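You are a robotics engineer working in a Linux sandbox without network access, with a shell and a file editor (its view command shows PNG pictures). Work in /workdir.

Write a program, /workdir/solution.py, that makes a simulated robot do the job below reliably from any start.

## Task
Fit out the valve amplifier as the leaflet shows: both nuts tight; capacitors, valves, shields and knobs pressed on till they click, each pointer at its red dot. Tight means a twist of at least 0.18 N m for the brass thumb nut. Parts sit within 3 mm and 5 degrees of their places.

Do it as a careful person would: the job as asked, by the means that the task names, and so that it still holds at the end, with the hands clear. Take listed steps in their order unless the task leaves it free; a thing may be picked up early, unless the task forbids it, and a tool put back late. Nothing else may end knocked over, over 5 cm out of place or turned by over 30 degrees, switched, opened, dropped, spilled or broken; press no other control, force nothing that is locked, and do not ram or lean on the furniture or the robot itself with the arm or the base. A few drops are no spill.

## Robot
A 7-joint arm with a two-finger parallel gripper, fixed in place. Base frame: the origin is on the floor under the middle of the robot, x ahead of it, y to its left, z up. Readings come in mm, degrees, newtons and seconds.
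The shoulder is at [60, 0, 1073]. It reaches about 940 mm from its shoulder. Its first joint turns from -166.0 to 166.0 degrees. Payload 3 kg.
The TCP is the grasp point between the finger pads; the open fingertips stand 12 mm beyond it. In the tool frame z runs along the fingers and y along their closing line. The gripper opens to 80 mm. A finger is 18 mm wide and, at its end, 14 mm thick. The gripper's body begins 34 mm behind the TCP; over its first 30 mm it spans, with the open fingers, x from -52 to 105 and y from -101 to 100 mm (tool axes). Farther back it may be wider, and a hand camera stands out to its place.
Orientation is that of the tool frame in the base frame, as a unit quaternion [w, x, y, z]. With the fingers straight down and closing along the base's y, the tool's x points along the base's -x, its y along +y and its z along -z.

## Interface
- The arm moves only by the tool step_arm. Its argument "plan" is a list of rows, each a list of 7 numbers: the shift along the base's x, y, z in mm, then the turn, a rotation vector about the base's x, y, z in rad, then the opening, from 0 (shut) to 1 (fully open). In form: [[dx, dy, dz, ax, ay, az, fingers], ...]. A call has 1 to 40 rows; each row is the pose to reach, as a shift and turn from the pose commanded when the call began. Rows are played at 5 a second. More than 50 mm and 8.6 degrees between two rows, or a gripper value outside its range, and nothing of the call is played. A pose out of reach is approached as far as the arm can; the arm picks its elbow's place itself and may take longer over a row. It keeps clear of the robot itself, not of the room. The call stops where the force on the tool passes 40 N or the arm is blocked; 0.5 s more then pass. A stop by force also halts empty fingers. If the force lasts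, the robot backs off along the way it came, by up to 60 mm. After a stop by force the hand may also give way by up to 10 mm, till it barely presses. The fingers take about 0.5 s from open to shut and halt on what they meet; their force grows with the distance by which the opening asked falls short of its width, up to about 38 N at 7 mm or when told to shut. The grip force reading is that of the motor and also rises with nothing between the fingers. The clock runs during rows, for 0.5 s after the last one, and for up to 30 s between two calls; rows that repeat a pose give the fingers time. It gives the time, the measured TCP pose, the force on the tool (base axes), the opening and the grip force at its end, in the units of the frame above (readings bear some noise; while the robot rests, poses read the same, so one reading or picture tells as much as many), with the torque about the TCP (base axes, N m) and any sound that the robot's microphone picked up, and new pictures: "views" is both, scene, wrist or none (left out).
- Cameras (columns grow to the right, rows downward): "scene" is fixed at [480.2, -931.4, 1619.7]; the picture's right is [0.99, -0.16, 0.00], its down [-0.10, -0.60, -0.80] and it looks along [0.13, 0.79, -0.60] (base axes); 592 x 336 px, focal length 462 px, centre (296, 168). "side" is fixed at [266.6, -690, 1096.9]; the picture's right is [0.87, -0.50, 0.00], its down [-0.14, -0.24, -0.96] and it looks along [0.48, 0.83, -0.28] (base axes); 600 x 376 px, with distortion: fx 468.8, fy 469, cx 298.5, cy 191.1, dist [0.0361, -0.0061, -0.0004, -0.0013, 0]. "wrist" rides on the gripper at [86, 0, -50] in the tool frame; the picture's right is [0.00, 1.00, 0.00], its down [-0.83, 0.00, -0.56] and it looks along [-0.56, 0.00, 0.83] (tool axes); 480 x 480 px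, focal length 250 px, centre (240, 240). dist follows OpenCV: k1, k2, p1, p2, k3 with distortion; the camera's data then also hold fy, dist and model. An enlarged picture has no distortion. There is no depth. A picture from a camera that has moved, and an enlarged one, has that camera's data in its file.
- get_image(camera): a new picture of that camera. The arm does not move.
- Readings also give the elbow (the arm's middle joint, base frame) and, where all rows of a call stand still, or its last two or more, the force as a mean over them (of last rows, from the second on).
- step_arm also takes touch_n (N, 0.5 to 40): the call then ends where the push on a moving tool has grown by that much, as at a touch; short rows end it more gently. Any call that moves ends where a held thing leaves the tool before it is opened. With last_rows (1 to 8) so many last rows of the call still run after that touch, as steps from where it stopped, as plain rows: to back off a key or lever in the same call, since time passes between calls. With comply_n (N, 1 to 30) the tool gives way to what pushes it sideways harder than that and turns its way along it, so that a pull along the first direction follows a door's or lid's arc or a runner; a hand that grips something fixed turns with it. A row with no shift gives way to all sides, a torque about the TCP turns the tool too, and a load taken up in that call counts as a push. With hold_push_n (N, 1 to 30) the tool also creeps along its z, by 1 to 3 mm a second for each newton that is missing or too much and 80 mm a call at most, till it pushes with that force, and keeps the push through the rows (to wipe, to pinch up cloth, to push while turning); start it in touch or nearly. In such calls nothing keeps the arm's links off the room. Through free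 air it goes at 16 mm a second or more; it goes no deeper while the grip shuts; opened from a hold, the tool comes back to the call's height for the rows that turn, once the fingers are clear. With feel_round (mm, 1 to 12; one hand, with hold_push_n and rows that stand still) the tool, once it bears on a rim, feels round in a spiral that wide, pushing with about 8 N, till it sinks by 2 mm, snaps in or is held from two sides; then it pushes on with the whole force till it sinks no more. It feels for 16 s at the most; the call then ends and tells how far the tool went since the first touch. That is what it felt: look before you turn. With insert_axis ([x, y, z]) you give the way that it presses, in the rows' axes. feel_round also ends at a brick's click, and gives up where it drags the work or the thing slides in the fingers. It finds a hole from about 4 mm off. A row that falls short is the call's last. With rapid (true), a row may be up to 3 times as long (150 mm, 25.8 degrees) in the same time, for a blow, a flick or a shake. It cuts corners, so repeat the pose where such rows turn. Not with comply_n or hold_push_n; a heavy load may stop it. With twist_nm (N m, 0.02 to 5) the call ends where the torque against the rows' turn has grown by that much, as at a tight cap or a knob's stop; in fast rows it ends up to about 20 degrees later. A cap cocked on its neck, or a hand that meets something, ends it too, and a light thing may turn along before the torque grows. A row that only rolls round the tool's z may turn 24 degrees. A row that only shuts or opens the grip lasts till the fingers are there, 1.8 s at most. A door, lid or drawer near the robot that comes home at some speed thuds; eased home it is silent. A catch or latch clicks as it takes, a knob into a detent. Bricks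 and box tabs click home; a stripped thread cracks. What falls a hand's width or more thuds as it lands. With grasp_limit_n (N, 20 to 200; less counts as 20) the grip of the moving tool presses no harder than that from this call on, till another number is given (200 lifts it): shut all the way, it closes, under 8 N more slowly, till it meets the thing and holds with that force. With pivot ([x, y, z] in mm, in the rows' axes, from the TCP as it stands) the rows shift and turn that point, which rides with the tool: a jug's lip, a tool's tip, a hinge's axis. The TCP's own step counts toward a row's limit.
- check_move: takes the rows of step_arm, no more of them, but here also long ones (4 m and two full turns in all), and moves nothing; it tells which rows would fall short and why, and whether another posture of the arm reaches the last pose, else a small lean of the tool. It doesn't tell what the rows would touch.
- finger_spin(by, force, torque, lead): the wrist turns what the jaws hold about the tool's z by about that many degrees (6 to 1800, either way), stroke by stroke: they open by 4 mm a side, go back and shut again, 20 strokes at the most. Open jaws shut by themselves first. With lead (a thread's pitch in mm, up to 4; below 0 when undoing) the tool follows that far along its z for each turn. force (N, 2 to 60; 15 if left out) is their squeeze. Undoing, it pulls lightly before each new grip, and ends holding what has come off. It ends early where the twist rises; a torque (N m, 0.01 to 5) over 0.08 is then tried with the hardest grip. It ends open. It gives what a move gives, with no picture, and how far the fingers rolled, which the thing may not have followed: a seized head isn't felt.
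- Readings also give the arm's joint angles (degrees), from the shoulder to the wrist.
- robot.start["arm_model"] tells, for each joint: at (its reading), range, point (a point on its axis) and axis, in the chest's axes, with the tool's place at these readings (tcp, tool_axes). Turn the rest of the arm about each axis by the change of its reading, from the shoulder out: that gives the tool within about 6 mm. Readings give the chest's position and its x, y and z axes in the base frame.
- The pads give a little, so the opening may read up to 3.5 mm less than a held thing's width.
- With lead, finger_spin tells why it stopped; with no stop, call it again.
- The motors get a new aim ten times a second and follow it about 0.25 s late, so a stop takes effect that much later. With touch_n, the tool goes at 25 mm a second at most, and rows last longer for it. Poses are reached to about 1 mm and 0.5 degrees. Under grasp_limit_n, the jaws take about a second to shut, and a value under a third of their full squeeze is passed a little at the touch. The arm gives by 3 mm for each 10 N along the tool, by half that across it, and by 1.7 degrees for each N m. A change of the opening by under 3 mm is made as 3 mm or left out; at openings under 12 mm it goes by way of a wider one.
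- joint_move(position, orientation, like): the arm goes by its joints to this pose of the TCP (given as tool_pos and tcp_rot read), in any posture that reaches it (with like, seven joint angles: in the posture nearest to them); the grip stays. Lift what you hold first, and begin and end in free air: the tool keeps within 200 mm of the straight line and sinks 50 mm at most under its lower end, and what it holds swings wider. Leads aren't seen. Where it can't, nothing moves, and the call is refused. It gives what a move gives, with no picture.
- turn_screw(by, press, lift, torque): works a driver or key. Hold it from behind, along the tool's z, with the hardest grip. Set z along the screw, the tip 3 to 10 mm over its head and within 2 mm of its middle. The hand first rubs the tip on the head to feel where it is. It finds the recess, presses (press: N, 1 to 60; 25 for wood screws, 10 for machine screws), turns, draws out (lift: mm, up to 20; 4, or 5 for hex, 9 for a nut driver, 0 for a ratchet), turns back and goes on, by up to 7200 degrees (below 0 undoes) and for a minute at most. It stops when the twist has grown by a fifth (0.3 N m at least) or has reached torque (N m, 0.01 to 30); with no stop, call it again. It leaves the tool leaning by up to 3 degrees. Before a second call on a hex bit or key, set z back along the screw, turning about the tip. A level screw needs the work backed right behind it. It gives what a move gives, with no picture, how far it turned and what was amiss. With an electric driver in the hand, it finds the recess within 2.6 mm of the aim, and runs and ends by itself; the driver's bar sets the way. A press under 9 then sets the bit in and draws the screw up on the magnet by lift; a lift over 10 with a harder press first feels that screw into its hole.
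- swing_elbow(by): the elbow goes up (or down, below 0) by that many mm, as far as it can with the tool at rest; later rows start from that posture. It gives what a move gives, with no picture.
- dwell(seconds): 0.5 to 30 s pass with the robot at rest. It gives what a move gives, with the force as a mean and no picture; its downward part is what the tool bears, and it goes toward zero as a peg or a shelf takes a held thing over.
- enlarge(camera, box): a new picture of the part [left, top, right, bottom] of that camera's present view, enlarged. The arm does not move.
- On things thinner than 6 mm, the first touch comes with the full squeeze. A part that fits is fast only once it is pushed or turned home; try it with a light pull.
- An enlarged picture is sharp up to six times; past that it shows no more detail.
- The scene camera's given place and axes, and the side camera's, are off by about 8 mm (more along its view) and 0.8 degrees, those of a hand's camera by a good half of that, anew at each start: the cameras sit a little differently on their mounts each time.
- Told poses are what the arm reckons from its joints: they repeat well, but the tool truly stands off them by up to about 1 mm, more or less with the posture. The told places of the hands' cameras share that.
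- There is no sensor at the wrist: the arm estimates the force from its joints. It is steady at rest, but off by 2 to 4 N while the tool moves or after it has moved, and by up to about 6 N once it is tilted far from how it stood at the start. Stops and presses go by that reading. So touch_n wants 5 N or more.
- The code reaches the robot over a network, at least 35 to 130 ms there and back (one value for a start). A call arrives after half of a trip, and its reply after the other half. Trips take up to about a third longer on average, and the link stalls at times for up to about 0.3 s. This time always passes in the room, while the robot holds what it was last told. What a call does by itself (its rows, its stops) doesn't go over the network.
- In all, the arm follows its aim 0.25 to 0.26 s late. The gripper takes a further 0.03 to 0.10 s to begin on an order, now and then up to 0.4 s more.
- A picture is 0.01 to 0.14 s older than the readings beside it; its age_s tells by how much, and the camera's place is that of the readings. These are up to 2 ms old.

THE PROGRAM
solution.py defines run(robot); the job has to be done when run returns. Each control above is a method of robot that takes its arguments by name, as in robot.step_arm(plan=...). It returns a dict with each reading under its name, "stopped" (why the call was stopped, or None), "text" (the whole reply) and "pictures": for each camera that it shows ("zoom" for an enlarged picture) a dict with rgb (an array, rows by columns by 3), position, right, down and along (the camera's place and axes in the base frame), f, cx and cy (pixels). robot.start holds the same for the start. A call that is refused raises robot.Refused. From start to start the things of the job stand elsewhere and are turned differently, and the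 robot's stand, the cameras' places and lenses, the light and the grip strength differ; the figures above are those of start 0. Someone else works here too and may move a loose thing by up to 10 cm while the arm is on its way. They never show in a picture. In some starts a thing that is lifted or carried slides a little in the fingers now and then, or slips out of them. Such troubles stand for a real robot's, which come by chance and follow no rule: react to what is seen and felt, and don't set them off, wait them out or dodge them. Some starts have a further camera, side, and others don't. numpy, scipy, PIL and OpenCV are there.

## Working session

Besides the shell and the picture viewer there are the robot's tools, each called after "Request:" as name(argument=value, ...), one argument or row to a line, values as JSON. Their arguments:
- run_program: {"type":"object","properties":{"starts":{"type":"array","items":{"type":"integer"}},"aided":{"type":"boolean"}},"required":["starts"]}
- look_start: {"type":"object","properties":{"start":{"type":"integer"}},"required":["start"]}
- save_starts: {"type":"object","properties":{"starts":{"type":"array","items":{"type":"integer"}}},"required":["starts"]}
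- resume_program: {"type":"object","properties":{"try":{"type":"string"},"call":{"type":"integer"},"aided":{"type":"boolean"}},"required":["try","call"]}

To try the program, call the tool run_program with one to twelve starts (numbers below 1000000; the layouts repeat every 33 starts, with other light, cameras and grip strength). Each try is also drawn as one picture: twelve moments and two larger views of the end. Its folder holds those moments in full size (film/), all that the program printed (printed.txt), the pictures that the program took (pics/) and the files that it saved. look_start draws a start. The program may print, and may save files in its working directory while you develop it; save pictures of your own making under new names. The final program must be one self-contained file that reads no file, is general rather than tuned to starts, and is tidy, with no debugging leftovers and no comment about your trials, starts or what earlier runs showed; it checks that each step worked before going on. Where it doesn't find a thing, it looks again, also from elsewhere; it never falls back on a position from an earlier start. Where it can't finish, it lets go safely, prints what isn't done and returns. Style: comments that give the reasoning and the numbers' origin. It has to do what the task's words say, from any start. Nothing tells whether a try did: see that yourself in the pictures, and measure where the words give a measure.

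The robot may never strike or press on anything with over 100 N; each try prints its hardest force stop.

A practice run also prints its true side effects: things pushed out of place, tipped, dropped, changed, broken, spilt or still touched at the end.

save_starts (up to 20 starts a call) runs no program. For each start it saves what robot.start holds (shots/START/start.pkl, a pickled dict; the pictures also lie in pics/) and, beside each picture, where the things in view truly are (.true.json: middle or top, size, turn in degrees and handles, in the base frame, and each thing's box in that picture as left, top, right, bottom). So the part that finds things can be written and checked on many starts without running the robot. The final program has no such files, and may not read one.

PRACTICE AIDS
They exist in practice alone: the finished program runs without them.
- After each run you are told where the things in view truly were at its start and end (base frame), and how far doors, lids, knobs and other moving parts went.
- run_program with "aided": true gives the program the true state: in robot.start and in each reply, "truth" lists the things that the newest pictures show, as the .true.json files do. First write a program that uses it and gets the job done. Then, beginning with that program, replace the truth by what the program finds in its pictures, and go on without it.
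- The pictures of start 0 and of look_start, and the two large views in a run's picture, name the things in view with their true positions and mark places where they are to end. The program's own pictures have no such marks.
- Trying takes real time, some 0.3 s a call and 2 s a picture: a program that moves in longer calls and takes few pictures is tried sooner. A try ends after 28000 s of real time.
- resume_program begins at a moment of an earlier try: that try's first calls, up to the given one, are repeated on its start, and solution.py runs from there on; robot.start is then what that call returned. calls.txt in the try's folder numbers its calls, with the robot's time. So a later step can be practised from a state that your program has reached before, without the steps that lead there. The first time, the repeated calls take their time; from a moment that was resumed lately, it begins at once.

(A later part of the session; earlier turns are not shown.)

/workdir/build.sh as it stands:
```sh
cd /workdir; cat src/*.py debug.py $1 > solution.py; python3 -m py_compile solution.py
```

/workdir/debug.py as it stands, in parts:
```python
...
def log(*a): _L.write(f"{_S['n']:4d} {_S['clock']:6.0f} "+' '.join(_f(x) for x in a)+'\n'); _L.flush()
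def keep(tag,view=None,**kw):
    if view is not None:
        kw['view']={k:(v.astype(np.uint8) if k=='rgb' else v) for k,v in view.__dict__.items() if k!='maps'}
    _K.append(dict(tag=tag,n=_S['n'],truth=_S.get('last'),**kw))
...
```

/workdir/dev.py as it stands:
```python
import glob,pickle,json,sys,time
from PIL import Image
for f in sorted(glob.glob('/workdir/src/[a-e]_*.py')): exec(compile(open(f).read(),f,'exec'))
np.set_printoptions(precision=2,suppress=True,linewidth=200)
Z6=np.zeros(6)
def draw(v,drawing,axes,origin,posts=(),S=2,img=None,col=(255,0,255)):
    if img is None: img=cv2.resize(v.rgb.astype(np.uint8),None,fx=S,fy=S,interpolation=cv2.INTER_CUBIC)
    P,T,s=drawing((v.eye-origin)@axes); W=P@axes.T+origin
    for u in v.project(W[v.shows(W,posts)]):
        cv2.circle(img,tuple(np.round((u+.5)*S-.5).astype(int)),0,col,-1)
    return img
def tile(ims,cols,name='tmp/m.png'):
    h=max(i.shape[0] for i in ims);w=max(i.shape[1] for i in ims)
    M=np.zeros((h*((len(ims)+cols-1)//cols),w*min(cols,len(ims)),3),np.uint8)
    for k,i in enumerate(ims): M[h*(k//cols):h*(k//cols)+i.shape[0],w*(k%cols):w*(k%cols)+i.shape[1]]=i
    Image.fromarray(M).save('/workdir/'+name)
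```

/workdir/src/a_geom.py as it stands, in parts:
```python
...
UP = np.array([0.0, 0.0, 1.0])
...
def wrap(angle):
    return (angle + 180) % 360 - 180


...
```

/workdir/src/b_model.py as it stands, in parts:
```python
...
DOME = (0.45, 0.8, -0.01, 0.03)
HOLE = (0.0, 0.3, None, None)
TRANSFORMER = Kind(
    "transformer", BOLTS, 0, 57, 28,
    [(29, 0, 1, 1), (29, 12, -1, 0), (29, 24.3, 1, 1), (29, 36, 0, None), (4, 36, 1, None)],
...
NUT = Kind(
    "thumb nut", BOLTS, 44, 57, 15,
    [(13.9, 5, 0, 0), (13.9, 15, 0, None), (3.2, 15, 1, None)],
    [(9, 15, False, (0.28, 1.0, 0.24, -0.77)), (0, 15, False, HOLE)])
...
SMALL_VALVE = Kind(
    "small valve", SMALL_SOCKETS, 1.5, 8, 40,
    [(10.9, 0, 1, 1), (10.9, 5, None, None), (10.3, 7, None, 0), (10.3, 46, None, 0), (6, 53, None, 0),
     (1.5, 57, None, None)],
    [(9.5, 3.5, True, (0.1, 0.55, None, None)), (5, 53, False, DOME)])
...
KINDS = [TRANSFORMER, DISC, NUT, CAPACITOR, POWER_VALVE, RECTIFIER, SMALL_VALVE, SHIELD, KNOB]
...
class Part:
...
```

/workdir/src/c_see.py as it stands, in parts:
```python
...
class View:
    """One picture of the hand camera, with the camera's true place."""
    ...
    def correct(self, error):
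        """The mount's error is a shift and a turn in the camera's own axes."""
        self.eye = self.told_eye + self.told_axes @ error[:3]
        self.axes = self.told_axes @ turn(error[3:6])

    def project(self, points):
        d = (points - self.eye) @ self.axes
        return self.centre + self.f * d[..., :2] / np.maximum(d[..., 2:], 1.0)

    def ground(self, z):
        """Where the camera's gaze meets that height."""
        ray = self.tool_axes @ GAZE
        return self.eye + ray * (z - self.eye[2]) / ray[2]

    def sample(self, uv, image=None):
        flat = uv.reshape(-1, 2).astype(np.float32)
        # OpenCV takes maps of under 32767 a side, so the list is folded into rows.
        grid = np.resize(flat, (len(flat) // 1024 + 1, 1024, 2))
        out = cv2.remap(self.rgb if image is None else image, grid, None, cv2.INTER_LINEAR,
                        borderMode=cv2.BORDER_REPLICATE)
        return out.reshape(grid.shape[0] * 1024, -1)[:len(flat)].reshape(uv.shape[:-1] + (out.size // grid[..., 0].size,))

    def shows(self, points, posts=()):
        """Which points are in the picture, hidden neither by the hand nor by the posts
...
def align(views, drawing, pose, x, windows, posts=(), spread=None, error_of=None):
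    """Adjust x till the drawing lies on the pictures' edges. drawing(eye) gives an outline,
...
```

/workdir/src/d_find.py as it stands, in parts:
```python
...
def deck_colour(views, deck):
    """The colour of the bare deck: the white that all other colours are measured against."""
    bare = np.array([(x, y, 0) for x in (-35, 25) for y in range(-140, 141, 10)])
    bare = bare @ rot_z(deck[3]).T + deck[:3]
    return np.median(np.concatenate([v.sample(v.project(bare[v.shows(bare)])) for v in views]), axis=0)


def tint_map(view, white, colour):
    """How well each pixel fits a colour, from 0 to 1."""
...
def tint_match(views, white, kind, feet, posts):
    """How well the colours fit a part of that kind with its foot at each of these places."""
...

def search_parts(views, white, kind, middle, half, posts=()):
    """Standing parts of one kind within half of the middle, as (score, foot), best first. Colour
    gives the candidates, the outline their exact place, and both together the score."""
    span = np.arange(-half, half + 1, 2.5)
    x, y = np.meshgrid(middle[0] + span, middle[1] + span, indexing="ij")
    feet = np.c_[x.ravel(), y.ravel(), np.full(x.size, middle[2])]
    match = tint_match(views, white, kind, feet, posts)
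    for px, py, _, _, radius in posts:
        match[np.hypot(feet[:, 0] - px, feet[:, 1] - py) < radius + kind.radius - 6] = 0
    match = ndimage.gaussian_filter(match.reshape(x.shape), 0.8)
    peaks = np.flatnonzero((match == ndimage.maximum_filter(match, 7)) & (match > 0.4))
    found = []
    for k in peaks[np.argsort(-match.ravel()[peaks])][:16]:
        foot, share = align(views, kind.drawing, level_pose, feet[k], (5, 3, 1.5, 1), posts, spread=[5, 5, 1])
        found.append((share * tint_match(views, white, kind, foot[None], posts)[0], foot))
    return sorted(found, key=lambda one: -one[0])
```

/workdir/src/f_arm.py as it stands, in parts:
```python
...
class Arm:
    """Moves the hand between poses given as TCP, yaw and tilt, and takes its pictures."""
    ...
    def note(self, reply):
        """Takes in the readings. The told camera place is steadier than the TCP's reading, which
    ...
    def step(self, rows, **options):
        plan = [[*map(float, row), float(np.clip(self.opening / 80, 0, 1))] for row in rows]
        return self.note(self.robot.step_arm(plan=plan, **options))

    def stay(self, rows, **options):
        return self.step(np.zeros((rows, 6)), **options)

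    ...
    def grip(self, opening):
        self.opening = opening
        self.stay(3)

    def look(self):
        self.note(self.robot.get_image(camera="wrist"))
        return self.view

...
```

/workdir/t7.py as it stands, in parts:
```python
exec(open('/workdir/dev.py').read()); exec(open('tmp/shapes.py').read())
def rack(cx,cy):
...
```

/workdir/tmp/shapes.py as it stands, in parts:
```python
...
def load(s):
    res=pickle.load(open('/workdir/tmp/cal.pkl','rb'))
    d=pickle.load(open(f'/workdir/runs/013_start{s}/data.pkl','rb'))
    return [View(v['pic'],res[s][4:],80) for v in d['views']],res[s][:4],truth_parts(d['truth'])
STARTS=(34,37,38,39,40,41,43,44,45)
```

View /workdir/tmp/m.png

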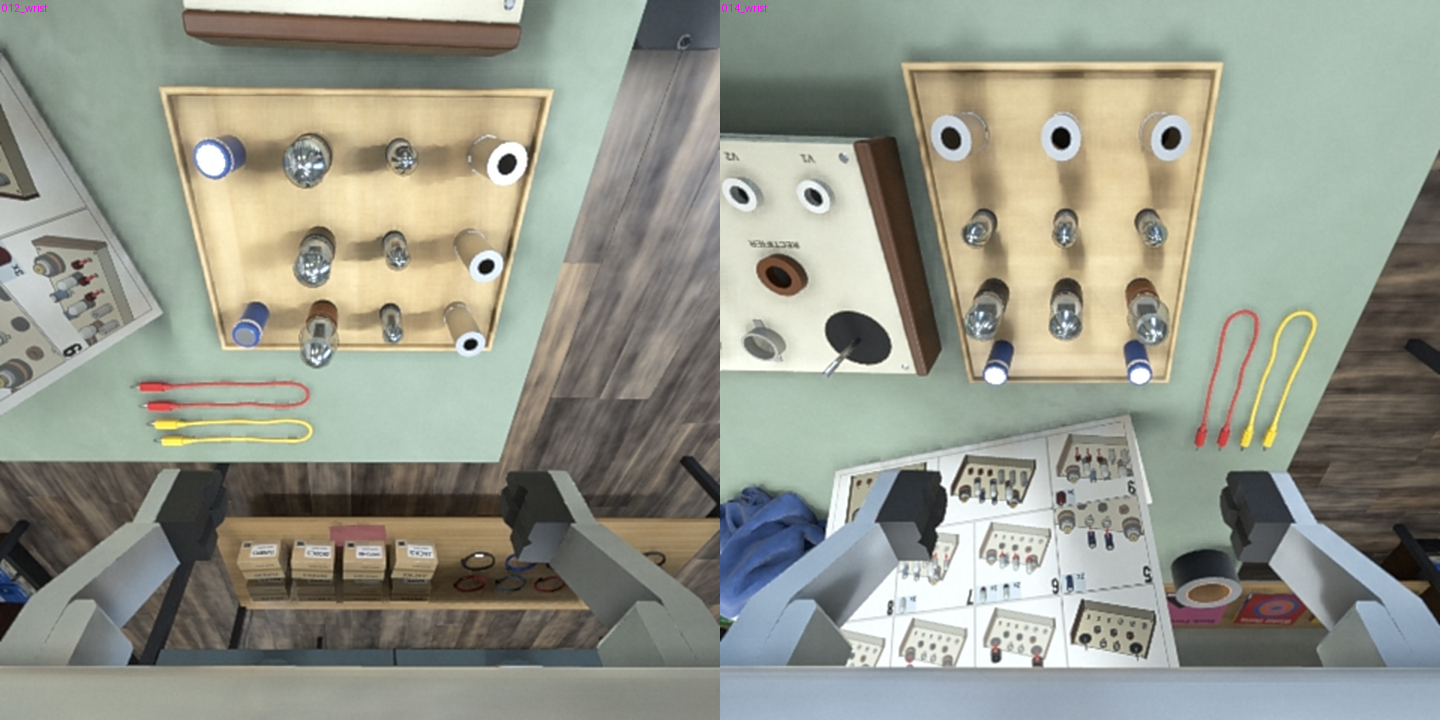

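```bash
cd /workdir && cat > kv.py <<'EOF'
exec(open('/workdir/dev.py').read())
def loadk(run):
    K=pickle.load(open(f'/workdir/runs/{run}/keep.pkl','rb'))
    for k in K:
        if 'view' in k:
            v=View.__new__(View); v.__dict__.update(k['view']); v.rgb=v.rgb.astype(np.float32); k['view']=v
    return K
def lab(img,t):
    img=np.ascontiguousarray(img.astype(np.uint8)); cv2.putText(img,t,(3,14),0,0.45,(255,0,255),1); return img
KN={k.name:k for k in KINDS}
EOF
python3 -c "
exec(open('kv.py').read())
K=loadk('014_start0')
print([(k['n'],k['tag'],k.get('kind'),k['view'].rgb.shape) for k in K][:6])
ims=[lab(cv2.resize(k['view'].rgb,(380,380)),f\"{k['n']} {k['tag']}\") for k in K if k['kind'] in('thumb nut','capacitor')]
tile(ims,4)"
```

```text
[(23, 'held', 'transformer', (480, 480, 3)), (26, 'held', 'transformer', (480, 480, 3)), (32, 'seat', 'transformer', (480, 480, 3)), (38, 'held', 'transformer', (480, 480, 3)), (41, 'held', 'transformer', (480, 480, 3)), (47, 'seat', 'transformer', (480, 480, 3))]
```

View /workdir/tmp/m.png

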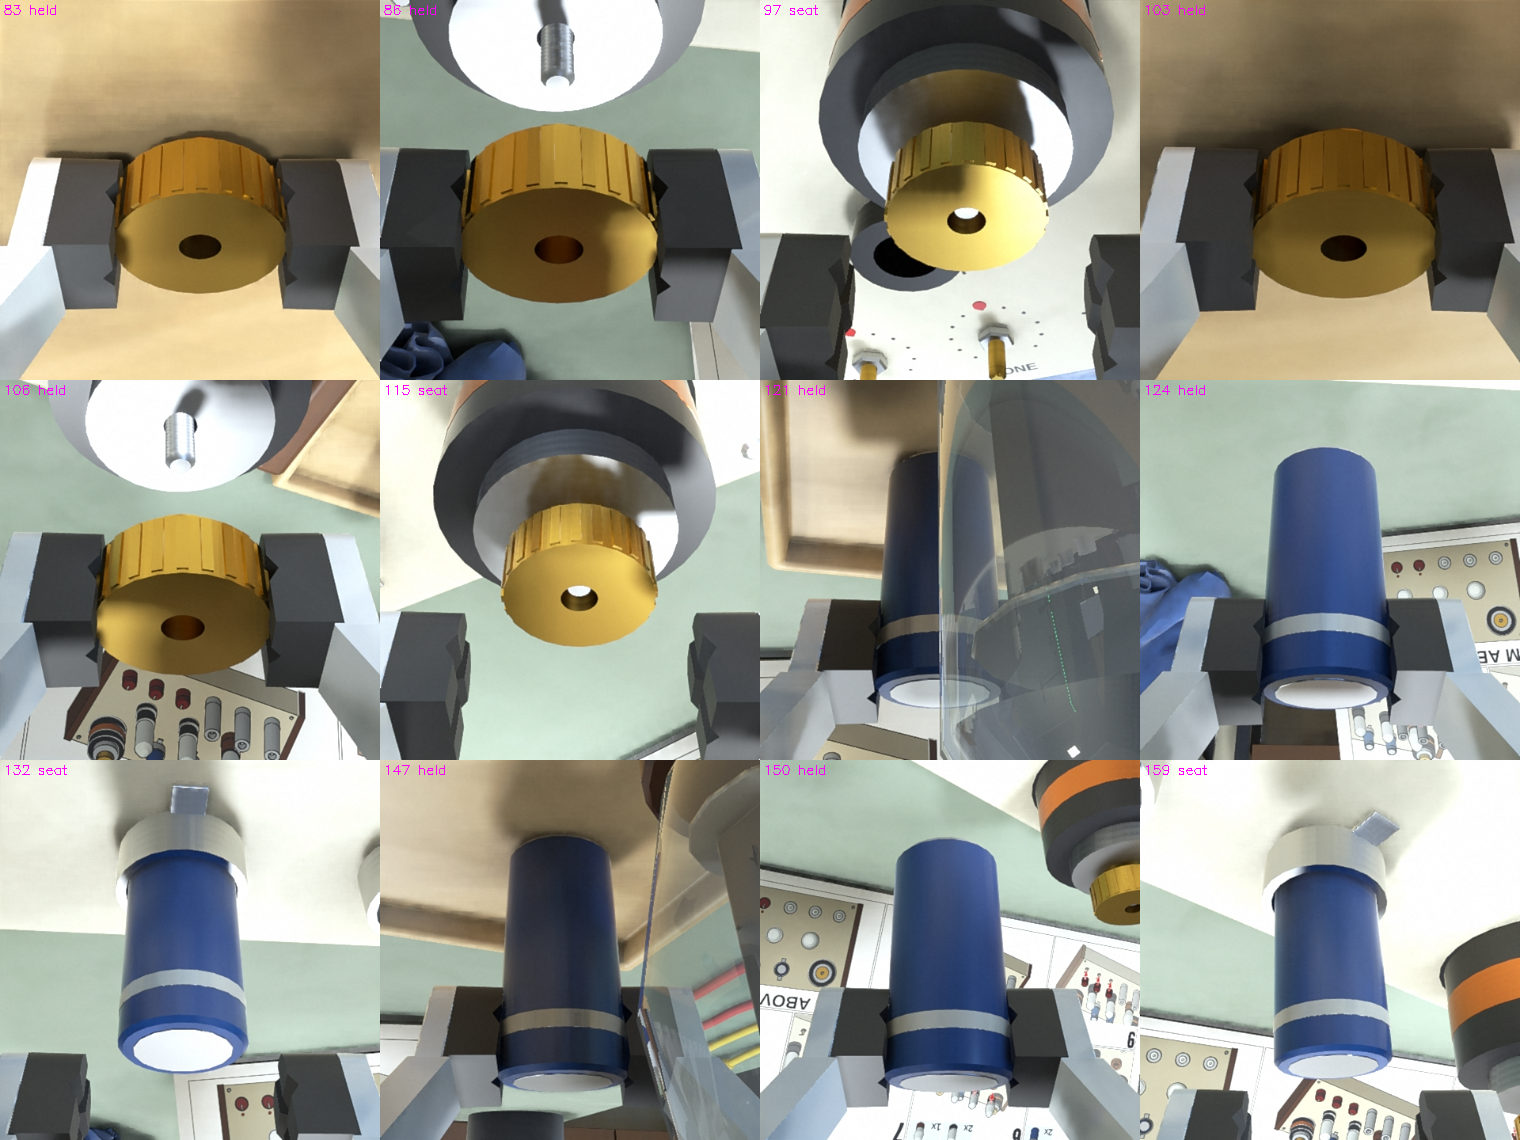

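```bash
cd /workdir && cat > tmp/e1.py <<'EOF'
def _run(robot):
    arm=Arm(robot)
    def T(): return arm.reply['mean torque'][2] if 'mean torque' in arm.reply else arm.reply['ft_torque'][2]
    log(list(arm.reply.keys()), arm.reply['joint angles'])
    def roll(d,n=1,rest=3,**o):
        rows=[[0,0,0,0,0,math.radians(d*(i+1)/n)] for i in range(n)]; rows+=rows[-1:]*rest
        return arm.step(rows,**o)
    def pic(tag):
        r=robot.enlarge(camera='wrist',box=[160,300,320,460]); keep(tag,view=View(r['pictures']['zoom'],np.zeros(6),40))
    roll(120,15)
    log('free',arm.yaw,arm.reply['ft_torque'],arm.reply['joint angles'])
    for i in range(4):
        roll(-3); log('free',arm.yaw,arm.reply['ft_torque'])
    pic('a')
    arm.grip(0); log('shut',arm.gap,arm.reply['ft_torque']); pic('b')
    for i in range(24):
        r=roll(-3); log('turn',arm.yaw,arm.reply['ft_torque'],arm.reply['wrist_force'],arm.gap,arm.reply['stopped'])
        if i%3==2: pic(str(i))
EOF
sh build.sh tmp/e1.py
```

```text
(no output)
```

Request:
resume_program(
  try="014_start0",
  call=92,
)

```text
start 0: the program ran to its end; ended at 449 s after 40 calls; force stops 0; side effects: va nut0 is still touched; picture: runs/015_start0/film.png
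truly, at the start (base frame, mm): amplifier chassis middle [698.0, 122.0, 794.0], turned -92.0 degrees; ring transformer middle [799.0, -148.0, 763.0], turned -91.0 degrees; clamp disc middle [719.0, -147.0, 749.0], turned -91.0 degrees; ring transformer middle [798.0, -252.0, 763.0], turned -91.0 degrees; clamp disc middle [718.0, -251.0, 749.0], turned -91.0 degrees; small valve middle [666.0, 502.0, 773.0], turned -90.0 degrees; valve shield middle [598.0, 502.0, 776.0], turned -90.0 degrees; small valve middle [666.0, 430.0, 773.0], turned -90.0 degrees; valve shield middle [598.0, 430.0, 776.0], turned -90.0 degrees; small valve middle [666.0, 358.0, 773.0], turned -90.0 degrees; valve shield middle [598.0, 358.0, 776.0], turned -90.0 degrees; rectifier valve middle [734.0, 502.0, 791.0], turned -90.0 degrees; power valve middle [734.0, 430.0, 786.0], turned -90.0 degrees; power valve middle [734.0, 358.0, 786.0], turned -90.0 degrees; can capacitor middle [802.0, 502.0, 770.0], turned -90.0 degrees; can capacitor middle [802.0, 358.0, 770.0], turned -90.0 degrees
truly, at the end (base frame, mm): amplifier chassis middle [698.0, 122.0, 794.0], turned -92.0 degrees; ring transformer middle [754.0, 5.0, 810.0], turned -69.0 degrees; clamp disc middle [755.0, 5.0, 832.0], turned -38.0 degrees; ring transformer middle [760.0, 235.0, 810.0], turned -53.0 degrees; clamp disc middle [761.0, 236.0, 832.0], turned -52.0 degrees; small valve middle [666.0, 502.0, 773.0], turned -90.0 degrees; valve shield middle [598.0, 502.0, 776.0], turned -90.0 degrees; small valve middle [666.0, 430.0, 773.0], turned -90.0 degrees; valve shield middle [598.0, 430.0, 776.0], turned -90.0 degrees; small valve middle [666.0, 358.0, 773.0], turned -90.0 degrees; valve shield middle [598.0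, 358.0, 776.0], turned -90.0 degrees; rectifier valve middle [734.0, 502.0, 791.0], turned -90.0 degrees; power valve middle [734.0, 430.0, 786.0], turned -90.0 degrees; power valve middle [734.0, 358.0, 786.0], turned -90.0 degrees; can capacitor middle [802.0, 502.0, 770.0], turned -90.0 degrees; can capacitor middle [802.0, 358.0, 770.0], turned -90.0 degrees
```

```bash
cd /workdir && cat runs/015_start0/log.txt; python3 -c "
exec(open('kv.py').read())
K=loadk('015_start0')
tile([lab(cv2.resize(k['view'].rgb,(300,300)),f\"{k['n']} {k['tag']}\") for k in K],5)"
```

```text
   0      0 ['stopped', 'text', 'clock', 'tool_pos', 'tcp_rot', 'wrist_force', 'mean force', 'ft_torque', 'finger_gap', 'gripper_force', 'joint angles', 'elbow', 'chest position', 'chest axes', 'fingers rolled', 'strokes', 'pictures', 'arm_model'] [19.3, 43.5, -22.5, 91.7, 20.7, 48.8, 114.7]
   1    406 free -6.54 [-0.08, 0.03, 0.09] [1.2, 41.0, -0.8, 92.1, 0.5, 47.1, 6.8]
   2    408 free -9.29 [0.02, 0.04, 0.2]
   3    409 free -11.93 [-0.04, -0.08, 0.16]
   4    410 free -15.17 [-0.03, -0.07, 0.17]
   5    412 free -17.95 [-0.15, -0.08, 0.07]
   7    413 shut 25.80 [0.12, -0.09, -0.03]
   9    415 turn -20.87 [-0.21, 0.12, -0.01] [1.2, 0.7, 0.7] 25.80 None
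  10    416 turn -23.65 [-0.01, 0.02, 0.12] [0.7, 0.3, 1.1] 25.80 None
  11    418 turn -26.82 [0.1, -0.19, 0.28] [-0.4, 0.4, 1.6] 25.80 None
  13    419 turn -29.55 [-0.26, 0.11, 0.36] [-1.7, 1.1, 1.9] 25.80 None
  14    421 turn -32.77 [-0.02, -0.08, 0.32] [-1.2, -0.3, 1.4] 25.80 None
  15    422 turn -35.64 [-0.07, 0.02, 0.27] [-2.1, 0.0, 2.7] 25.80 None
  17    424 turn -38.90 [0.04, 0.01, 0.43] [1.2, 0.8, 1.2] 26.10 None
  18    425 turn -41.94 [-0.32, 0.32, 0.2] [0.1, 1.4, 1.3] 26.10 None
  19    426 turn -45.03 [0.14, -0.08, 0.27] [0.5, 1.2, 0.3] 26.10 None
  21    428 turn -48.01 [0.19, -0.01, 0.23] [1.1, 0.8, 1.2] 26.10 None
  22    430 turn -51.08 [-0.03, 0.19, 0.0] [-1.9, 0.6, 2.5] 26.10 None
  23    431 turn -54.10 [-0.12, 0.24, 0.07] [-0.3, 0.7, 1.2] 26.10 None
  25    432 turn -57.39 [-0.05, 0.1, 0.12] [0.6, 0.2, 0.4] 25.80 None
  26    434 turn -60.10 [-0.08, 0.29, 0.09] [-0.5, 0.7, 0.4] 25.80 None
  27    435 turn -62.93 [0.09, -0.1, 0.2] [-1.9, -0.2, 0.3] 25.80 None
  29    437 turn -65.50 [0.06, -0.26, 0.3] [0.4, -0.6, -1.2] 25.80 None
  30    438 turn -68.90 [-0.05, 0.21, 0.3] [-1.6, 0.9, 1.2] 26.10 None
  31    440 turn -71.70 [0.09, -0.27, 0.36] [0.3, 0.1, 0.6] 26.10 None
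  33    441 turn -75.05 [0.1, -0.28, 0.17] [-0.2, 0.2, 0.8] 26.10 None
  34    442 turn -77.91 [0.05, 0.5, 0.35] [2.7, -0.4, 1.0] 26.40 None
  35    444 turn -81.08 [0.04, -0.32, 0.15] [-0.8, -0.1, 0.8] 26.10 None
  37    446 turn -84.32 [0.09, -0.06, 0.21] [2.3, 0.5, 0.5] 26.10 None
  38    447 turn -87.25 [-0.08, 0.11, -0.05] [-1.4, 0.5, 1.8] 25.80 None
  39    448 turn -90.32 [0.08, -0.29, 0.07] [-0.3, 0.7, 1.0] 25.80 None
```

View /workdir/tmp/m.png

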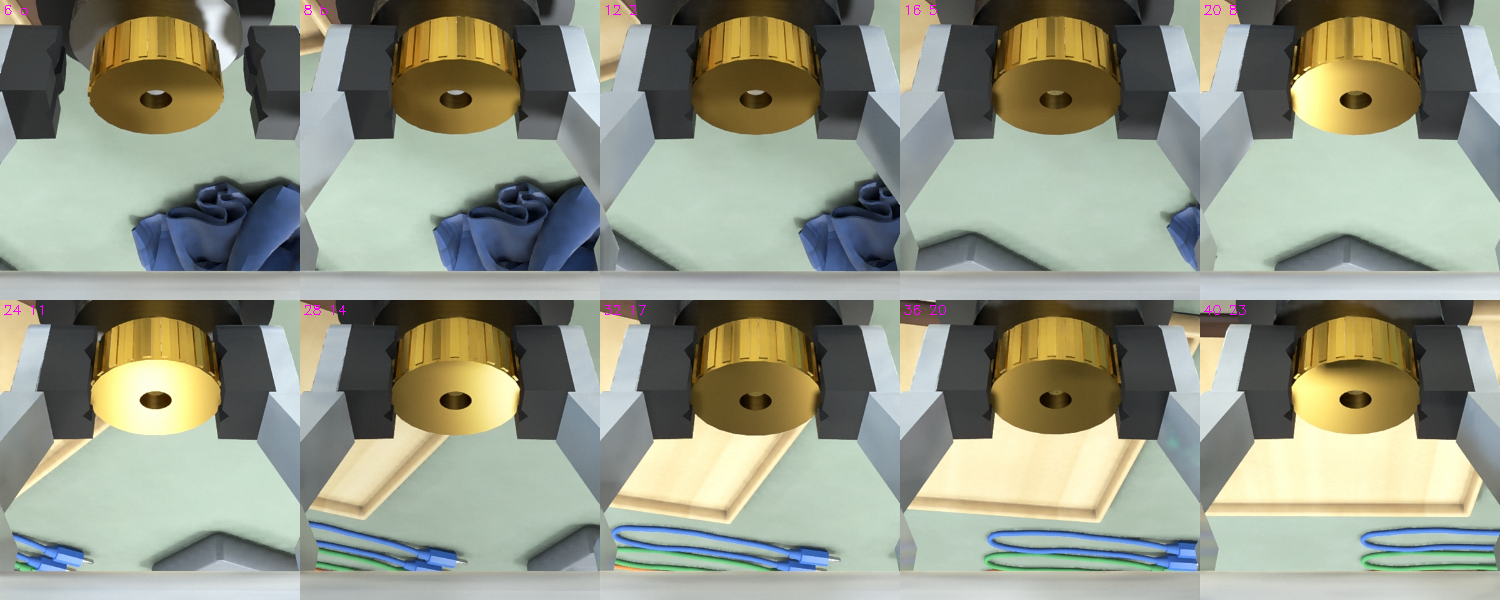

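```bash
cd /workdir && cat > tmp/e1.py <<'EOF'
def _run(robot):
    arm=Arm(robot)
    def roll(d,n=1,rest=1,**o):
        rows=[[0,0,0,0,0,math.radians(d*(i+1)/n)] for i in range(n)]; rows+=rows[-1:]*rest
        return arm.step(rows,**o)
    def pic(tag):
        r=robot.enlarge(camera='wrist',box=[180,290,300,410]); keep(tag,view=View(r['pictures']['zoom'],np.zeros(6),40),yaw=arm.yaw)
    roll(120,15)
    for name,op,d in (('open',42,-3),('openback',42,3),('shut',0,-3),('shutback',0,3)):
        arm.grip(op); T=[];G=[]
        for i in range(30):
            roll(d); T.append(arm.reply['ft_torque'][2]); G.append(arm.gap)
            if op==0 and i%3==0: pic(name)
        log(name,np.mean(T),np.array(T),np.array(G))
        if name=='open':
            log('rest',[arm.stay(1)['ft_torque'][2] for _ in range(8)])
EOF
sh build.sh tmp/e1.py
```

```text
(no output)
```

Request:
resume_program(
  try="014_start0",
  call=92,
)

```text
start 0: the program ran to its end; ended at 542 s after 153 calls; force stops 0; side effects: va nut0 is still touched; picture: runs/016_start0/film.png
truly, at the start (base frame, mm): amplifier chassis middle [698.0, 122.0, 794.0], turned -92.0 degrees; ring transformer middle [799.0, -148.0, 763.0], turned -91.0 degrees; clamp disc middle [719.0, -147.0, 749.0], turned -91.0 degrees; ring transformer middle [798.0, -252.0, 763.0], turned -91.0 degrees; clamp disc middle [718.0, -251.0, 749.0], turned -91.0 degrees; small valve middle [666.0, 502.0, 773.0], turned -90.0 degrees; valve shield middle [598.0, 502.0, 776.0], turned -90.0 degrees; small valve middle [666.0, 430.0, 773.0], turned -90.0 degrees; valve shield middle [598.0, 430.0, 776.0], turned -90.0 degrees; small valve middle [666.0, 358.0, 773.0], turned -90.0 degrees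; valve shield middle [598.0, 358.0, 776.0], turned -90.0 degrees; rectifier valve middle [734.0, 502.0, 791.0], turned -90.0 degrees; power valve middle [734.0, 430.0, 786.0], turned -90.0 degrees; power valve middle [734.0, 358.0, 786.0], turned -90.0 degrees; can capacitor middle [802.0, 502.0, 770.0], turned -90.0 degrees; can capacitor middle [802.0, 358.0, 770.0], turned -90.0 degrees
truly, at the end (base frame, mm): amplifier chassis middle [698.0, 122.0, 794.0], turned -92.0 degrees; ring transformer middle [754.0, 5.0, 810.0], turned -69.0 degrees; clamp disc middle [755.0, 5.0, 832.0], turned -38.0 degrees; ring transformer middle [760.0, 235.0, 810.0], turned -53.0 degrees; clamp disc middle [761.0, 236.0, 832.0], turned -52.0 degrees; small valve middle [666.0, 502.0, 773.0], turned -90.0 degrees; valve shield middle [598.0, 502.0, 776.0], turned -90.0 degrees; small valve middle [666.0, 430.0, 773.0], turned -90.0 degrees; valve shield middle [598.0, 430.0, 776.0], turned -90.0 degrees; small valve middle [666.0, 358.0, 773.0], turned -90.0 degrees; valve shield middle [598.0, 358.0, 776.0], turned -90.0 degrees; rectifier valve middle [734.0, 502.0, 791.0], turned -90.0 degrees; power valve middle [734.0, 430.0, 786.0], turned -90.0 degrees; power valve middle [734.0, 358.0, 786.0], turned -90.0 degrees; can capacitor middle [802.0, 502.0, 770.0], turned -90.0 degrees; pointer knob middle [600.0, -125.0, 755.0], turned -56.0 degrees
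```

```bash
cd /workdir && cat runs/016_start0/log.txt; python3 -c "
exec(open('kv.py').read())
K=loadk('016_start0')
rows=[]
for k in K:
    v=k['view']; v.correct(np.array([-1.39,-0.27,-7.02,-0.42,0.09,-0.1]))
    foot=v.tcp+[0,0,-15]
    foot,sh=align([v],NUT.drawing,level_pose,foot,(4,2,1,.6),[],[3,3,3])
    a=np.radians(np.arange(-150,150,.25)+180-45)[None]; z=np.linspace(14.5,5.5,30)[:,None]
    P=foot+np.dstack([13.9*np.cos(a)+0*z,13.9*np.sin(a)+0*z,z+0*a])
    im=v.sample(v.project(P)); im[:,abs(wrap(np.degrees(a[0])-180-k['yaw']))>50]=0
    rows.append(lab(im,f\"{k['tag']} {k['yaw']:.0f}\"))
tile(rows,1)"
```

```text
  32    438 open 0.07 [-0.01 -0.02  0.07  0.03 -0.02  0.04  0.    0.09  0.15  0.15  0.19  0.14  0.06  0.01 -0.12 -0.04  0.08  0.15  0.16  0.13  0.17  0.08  0.09  0.03  0.02  0.13  0.12  0.09  0.12  0.13] [41.5 41.5 41.5 41.5 41.5 41.5 41.5 41.5 41.5 41.5 41.5 41.5 41.5 41.5 41.5 41.5 41.5 41.5 41.5 41.5 41.5 41.5 41.5 41.5 41.5 41.5 41.5 41.5 41.5 41.5]
  40    444 rest [0.15, 0.16, 0.13, 0.14, 0.15, 0.16, 0.15, 0.13]
  71    476 openback 0.15 [ 0.13  0.14  0.03  0.12  0.12  0.02  0.07  0.09  0.11  0.12  0.16  0.2   0.21  0.18  0.16  0.18  0.2   0.09 -0.02  0.02  0.09  0.21  0.17  0.23  0.29  0.27  0.26  0.24  0.22  0.21] [41.5 41.5 41.5 41.5 41.5 41.5 41.5 41.5 41.5 41.5 41.5 41.5 41.5 41.5 41.5 41.5 41.5 41.5 41.5 41.5 41.5 41.5 41.5 41.5 41.5 41.5 41.5 41.5 41.5 41.5]
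 112    509 shut 0.29 [ 0.3   0.24  0.28 -0.03  0.28  0.41  0.55  0.58  0.68  0.55  0.21  0.12  0.21  0.33  0.32  0.   -0.18  0.14  0.39  0.39  0.4   0.42  0.26  0.36  0.19  0.1   0.09  0.28  0.41  0.44] [26.1 26.1 26.1 25.8 25.8 25.8 25.8 25.8 25.8 25.8 26.1 26.1 26.4 26.1 26.1 25.8 25.8 25.8 25.8 25.8 26.1 26.1 26.4 26.1 26.1 26.1 25.8 25.8 25.8 25.8]
 153    542 shutback 0.03 [-0.13 -0.23 -0.23 -0.08  0.07  0.05 -0.13 -0.12 -0.08 -0.08  0.03 -0.02  0.03  0.13  0.14 -0.03  0.12  0.15  0.15  0.25  0.17  0.1   0.15  0.14  0.11  0.13  0.03  0.03 -0.1   0.09] [25.8 25.8 25.8 25.8 25.8 25.8 25.8 25.8 25.8 25.8 25.8 25.8 25.8 25.8 25.8 25.8 25.8 25.8 25.8 25.8 25.8 25.8 25.8 25.8 25.8 25.8 25.8 25.8 25.8 25.8]
```

View /workdir/tmp/m.png

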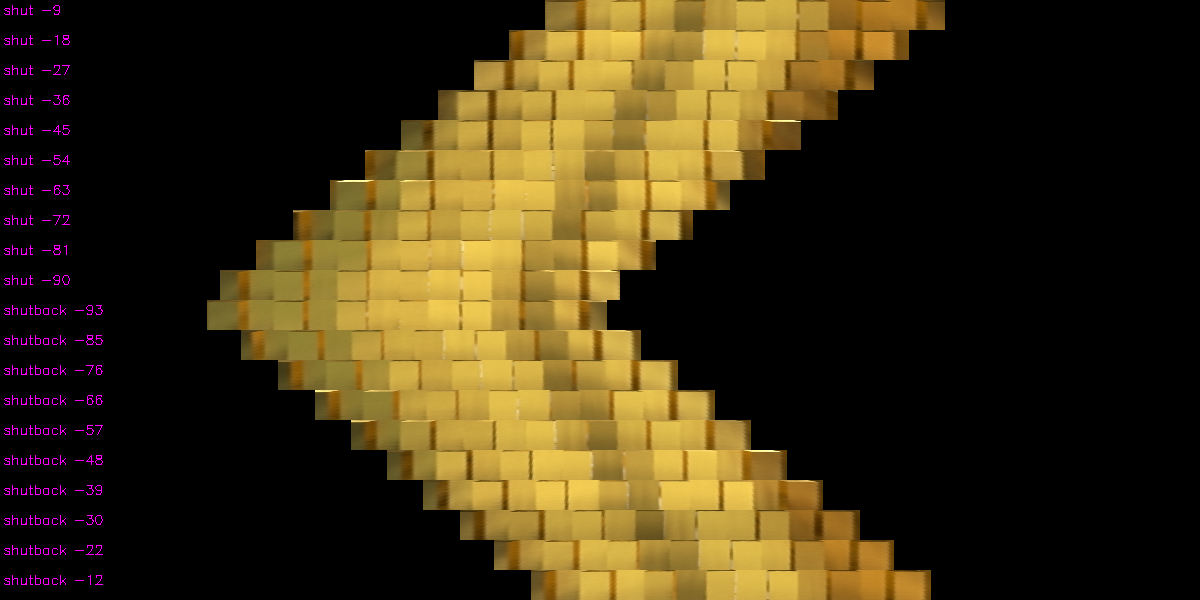

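```bash
cd /workdir && python3 - <<'EOF'
exec(open('/workdir/dev.py').read()); exec(open('tmp/shapes.py').read())
for s in STARTS:
    V,deck,parts=load(s); white=deck_colour(V[1:7],deck)
    out=[]
    for W in (V[7:9],V[9:11]):
        C=[]
        for v in W:
            for k,p in parts:
                a=np.arange(12)*np.pi/6; P=np.c_[p[0]+24*np.cos(a),p[1]+24*np.sin(a),deck[2]-47+0*a]
                if k in('transformer','disc'): continue
                ok=v.shows(P,[(*q,745,830,20) for _,q in parts]) & (np.linalg.norm(P-v.ground(745),axis=1)<200)
                if ok.any(): C.append(v.sample(v.project(P[ok]))/white+0.03)
        C=np.concatenate(C); out.append([np.percentile(x,[10,50,90]) for x in (C.mean(1),np.log(C[:,0]/C[:,1]),np.log(C[:,2]/C[:,1]))])
    P=np.array([[deck[0]-125,deck[1],740]]); b=V[1].sample(V[1].project(P))[0]/white+.03
    print(s,np.ravel(out[0]),np.ravel(out[1]),'bench',np.array([b.mean(),np.log(b[0]/b[1]),np.log(b[2]/b[1])]))
EOF
```

```text
34 [ 0.54  0.82  0.92  0.1   0.12  0.17 -0.25 -0.22 -0.19] [ 0.63  0.71  0.81  0.13  0.16  0.19 -0.28 -0.27 -0.24] bench [ 0.51 -0.05 -0.07]
37 [ 0.56  0.83  0.92  0.08  0.11  0.17 -0.25 -0.23 -0.19] [ 0.65  0.73  0.82  0.11  0.15  0.18 -0.31 -0.28 -0.26] bench [ 0.72 -0.06 -0.07]
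38 [ 0.63  0.84  0.95  0.09  0.13  0.19 -0.24 -0.21 -0.16] [ 0.71  0.83  0.91  0.1   0.11  0.16 -0.25 -0.22 -0.2 ] bench [ 0.49 -0.06 -0.04]
39 [ 0.59  0.82  0.9   0.09  0.11  0.17 -0.23 -0.21 -0.18] [ 0.69  0.74  0.78  0.11  0.13  0.15 -0.26 -0.24 -0.22] bench [ 0.54 -0.07 -0.04]
40 [ 0.7   0.92  0.98  0.07  0.09  0.13 -0.2  -0.17 -0.13] [ 0.7   0.75  0.86  0.11  0.12  0.14 -0.24 -0.22 -0.2 ] bench [ 0.64 -0.09 -0.03]
41 [ 0.58  0.78  0.85  0.09  0.11  0.16 -0.25 -0.23 -0.2 ] [ 0.63  0.69  0.77  0.13  0.15  0.17 -0.29 -0.26 -0.24] bench [ 0.54 -0.07 -0.06]
43 [ 0.66  0.85  0.94  0.09  0.11  0.15 -0.2  -0.18 -0.15] [ 0.74  0.81  0.86  0.11  0.13  0.14 -0.24 -0.22 -0.2 ] bench [ 0.57 -0.07 -0.01]
44 [ 0.59  0.81  0.95  0.05  0.12  0.18 -0.28 -0.23 -0.16] [ 0.8   0.85  0.89  0.09  0.11  0.13 -0.27 -0.24 -0.19] bench [ 0.46 -0.03 -0.1 ]
45 [ 0.56  0.86  0.92  0.1   0.12  0.16 -0.22 -0.19 -0.17] [ 0.63  0.7   0.79  0.13  0.16  0.17 -0.24 -0.22 -0.19] bench [ 0.68 -0.09 -0.03]
```

```bash
cd /workdir && python3 - <<'EOF'
import re
def sub(f,a,b,c=1):
    s=open(f).read(); assert a in s,(f,a); open(f,'w').write(s.replace(a,b,c))
sub('src/b_model.py','HOLE = (0.0, 0.3, None, None)\n','HOLE = (0.0, 0.3, None, None)\nTRAY_WOOD = (0.45, 1.0, 0.13, -0.23)\n')
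sub('src/d_find.py','def search_parts(','''def tray_match(views, white, kind, feet):
    """1 for places with a tray's wood round them, down to 0.6 for others: the leaflet, the floor
    and the cables give many spots of a valve's greys."""
    wood = []
    for view in views:
        to_eye = view.eye - feet
        a = np.arctan2(to_eye[:, 1], to_eye[:, 0])[:, None] + np.radians([-90, -45, 0, 45, 90])
        ring = feet[:, None] + (kind.radius + 6) * np.dstack([np.cos(a), np.sin(a), 0 * a])
        wood.append(view.sample(view.project(ring), tint_map(view, white, TRAY_WOOD)).mean((1, 2)))
    return np.clip(0.4 + np.mean(wood, axis=0), 0.6, 1.0)


def search_parts(''')
sub('src/d_find.py','''    match = tint_match(views, white, kind, feet, posts)
''','''    on_tray = tray_match(views, white, kind, feet)
    match = tint_match(views, white, kind, feet, posts) * on_tray
''')
sub('src/d_find.py','(match > 0.4))','(match > 0.3))')
sub('src/d_find.py','found.append((share * tint_match(views, white, kind, foot[None], posts)[0], foot))','found.append((share * tint_match(views, white, kind, foot[None], posts)[0] * on_tray[k], foot))')
sub('src/f_arm.py','''        self.note(self.robot.get_image(camera="wrist"))
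        return self.view''','''        self.view = View(self.robot.get_image(camera="wrist")["pictures"]["wrist"], self.mount_error, self.gap)
        return self.view''')
EOF
python3 t6.py; python3 - <<'EOF'
exec(open('/workdir/dev.py').read())
def pic(f):
    j=json.load(open(f[:-4]+'.json')); j['rgb']=np.array(Image.open(f).convert('RGB')); return j
print(json.load(open('/workdir/runs/014_start0/pics/012_wrist.json')))
EOF
```

```text
34 11.9; 37 9.6; MISS 38 small [569. 382.]
MISS 38 small [566. 310.]
38 10.5; 39 8.9; 40 9.8; MISS 41 small [616. 480.]
41 10.8; MISS 43 small [616. 358.]
43 11.1; 44 8.8; MISS 45 small [665. 430.]
45 8.2; 
transformer [0.63 0.71 0.76] [(0.14, 'rectifier', 45), (0.14, 'rectifier', 38)] [(0.11, '', 38), (0.09, '', 45)] [ 0.65  0.17 -0.33] [1.06 1.04 0.43]
disc [0.83 0.86 0.93] [(0.25, 'power', 45), (0.22, 'capacitor', 44)] [(0.26, '', 43), (0.26, '', 37)] [0.39 0.37 0.29] [0.96 0.91 0.37]
nut [0.8  0.87 0.92] [(0.22, 'rectifier', 41), (0.22, 'power', 44)] [(0.24, '', 41), (0.23, '', 40)] [ 0.25  0.54 -0.51] [0.99 0.93 0.34]
capacitor [0.52 0.62 0.69] [(0.26, 'power', 37), (0.24, 'power', 45)] [(0.11, '', 38), (0.1, '', 38)] [0.48 0.3  0.62] [1.15 0.99 0.35]
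power [0.5  0.55 0.66] [(0.28, 'shield', 41), (0.25, 'shield', 44)] [(0.21, '', 44), (0.18, '', 45)] [0.27 0.29 0.62] [1.12 0.83 0.39]
rectifier [0.65 0.66 0.7 ] [(0.5, 'power', 34), (0.48, 'power', 39)] [(0.2, '', 38), (0.19, '', 38)] [0.43 0.49 0.31] [0.96 0.84 0.24]
small [0.47 0.51 0.59] [(0.64, 'power', 41), (0.58, 'rectifier', 41)] [(0.41, '', 45), (0.39, '', 40)] [0.08 0.52 0.38] [0.99 0.77 0.27]
shield [0.63 0.79 0.9 ] [(0.28, 'power', 40), (0.28, 'power', 37)] [(0.26, '', 38), (0.26, '', 37)] [0.21 0.57 0.38] [1.04 0.82 0.27]
knob [0.35 0.62 0.74] [] [(0.16, '', 37), (0.14, '', 43)] [ 0.27  0.47 -0.26] [0.98 0.87 0.32]
{'position': [697.7, 328.0, 1084.7], 'right': [-1.0, -0.0019, 0.0036], 'down': [0.0004, 0.8268, 0.5624], 'along': [-0.004, 0.5625, -0.8268], 'f': 250.1, 'cx': 240.0, 'cy': 240.0, 'age_s': 0.135}
```

```bash
cd /workdir && cat > t8.py <<'EOF'
exec(open('/workdir/dev.py').read()); exec(open('tmp/shapes.py').read())
KN=dict(zip('transformer disc nut capacitor power rectifier small shield knob'.split(),KINDS))
ims=[]
for s in STARTS:
    V,deck,parts=load(s); white=deck_colour(V[1:7],deck); W=V[7:9]
    posts=[Part(KN[k],np.r_[p,deck[2]-47]).post for k,p in parts if k!='small']
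    F=search_parts(W,white,SMALL_VALVE,deck[:3]+[0,320,-47],230,posts)
    tp=[p for k,p in parts if k=='small']
    print(s,[(round(float(sc),2),int(min(np.linalg.norm(f[:2]-p) for p in tp))) for sc,f in F[:6]],'|',end=' ')
    for p in tp:
        f,sh=align(W,SMALL_VALVE.drawing,level_pose,np.r_[p,deck[2]-47],(3,1.5,1),posts,[3,3,1])
        print(round(sh,2),[round(float(tint_match([w],white,SMALL_VALVE,f[None],posts)[0]),2) for w in W],round(float(tray_match(W,white,SMALL_VALVE,f[None])[0]),2),end='; ')
        if s in (38,41,43,45):
          for w in W:
            u=w.project(f+28*UP).astype(int); ims.append(cv2.resize(w.rgb[u[1]-25:u[1]+25,u[0]-25:u[0]+25].astype(np.uint8),None,fx=4,fy=4,interpolation=cv2.INTER_CUBIC))
    print()
tile(ims,6)
EOF
python3 t8.py
```

```text
34 [(0.6, 2), (0.58, 1), (0.51, 1), (0.18, 143), (0.17, 83), (0.17, 270)] | 0.75 [0.79, 0.61] 1.0; 0.84 [0.8, 0.58] 1.0; 0.85 [0.68, 0.67] 1.0; 
37 [(0.58, 1), (0.56, 1), (0.5, 0), (0.24, 170), (0.22, 291), (0.21, 293)] | 0.81 [0.73, 0.64] 1.0; 0.94 [0.81, 0.44] 1.0; 0.83 [0.54, 0.64] 1.0; 
38 [(0.53, 2), (0.51, 1), (0.32, 97), (0.29, 51), (0.28, 64), (0.25, 140)] | 0.76 [0.65, 0.78] 1.0; 0.83 [0.74, 0.53] 1.0; 0.79 [0.64, 0.7] 1.0; 
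39 [(0.66, 0), (0.59, 1), (0.58, 0), (0.25, 161), (0.25, 49), (0.21, 71)] | 0.81 [0.76, 0.68] 1.0; 0.9 [0.8, 0.66] 1.0; 0.9 [0.67, 0.64] 1.0; 
40 [(0.68, 1), (0.62, 1), (0.61, 2), (0.26, 207), (0.26, 60), (0.22, 193)] | 0.93 [0.71, 0.8] 1.0; 0.92 [0.83, 0.52] 1.0; 0.87 [0.6, 0.75] 1.0; 
41 [(0.67, 1), (0.59, 1), (0.55, 1), (0.17, 75), (0.17, 114), (0.16, 49)] | 0.92 [0.72, 0.81] 1.0; 0.9 [0.71, 0.51] 1.0; 0.92 [0.53, 0.73] 1.0; 
43 [(0.68, 1), (0.65, 1), (0.53, 1), (0.28, 86), (0.26, 61), (0.22, 52)] | 0.89 [0.83, 0.66] 1.0; 0.95 [0.78, 0.67] 1.0; 0.88 [0.64, 0.58] 1.0; 
44 [(0.57, 0), (0.52, 0), (0.47, 0), (0.22, 133), (0.19, 115), (0.18, 115)] | 0.78 [0.67, 0.8] 1.0; 0.92 [0.59, 0.43] 1.0; 0.89 [0.52, 0.64] 1.0; 
45 [(0.69, 1), (0.61, 1), (0.19, 113), (0.18, 52), (0.18, 116), (0.18, 67)] | 0.92 [0.71, 0.79] 1.0; 0.91 [0.77, 0.55] 1.0; 0.88 [0.63, 0.73] 1.0; 
```

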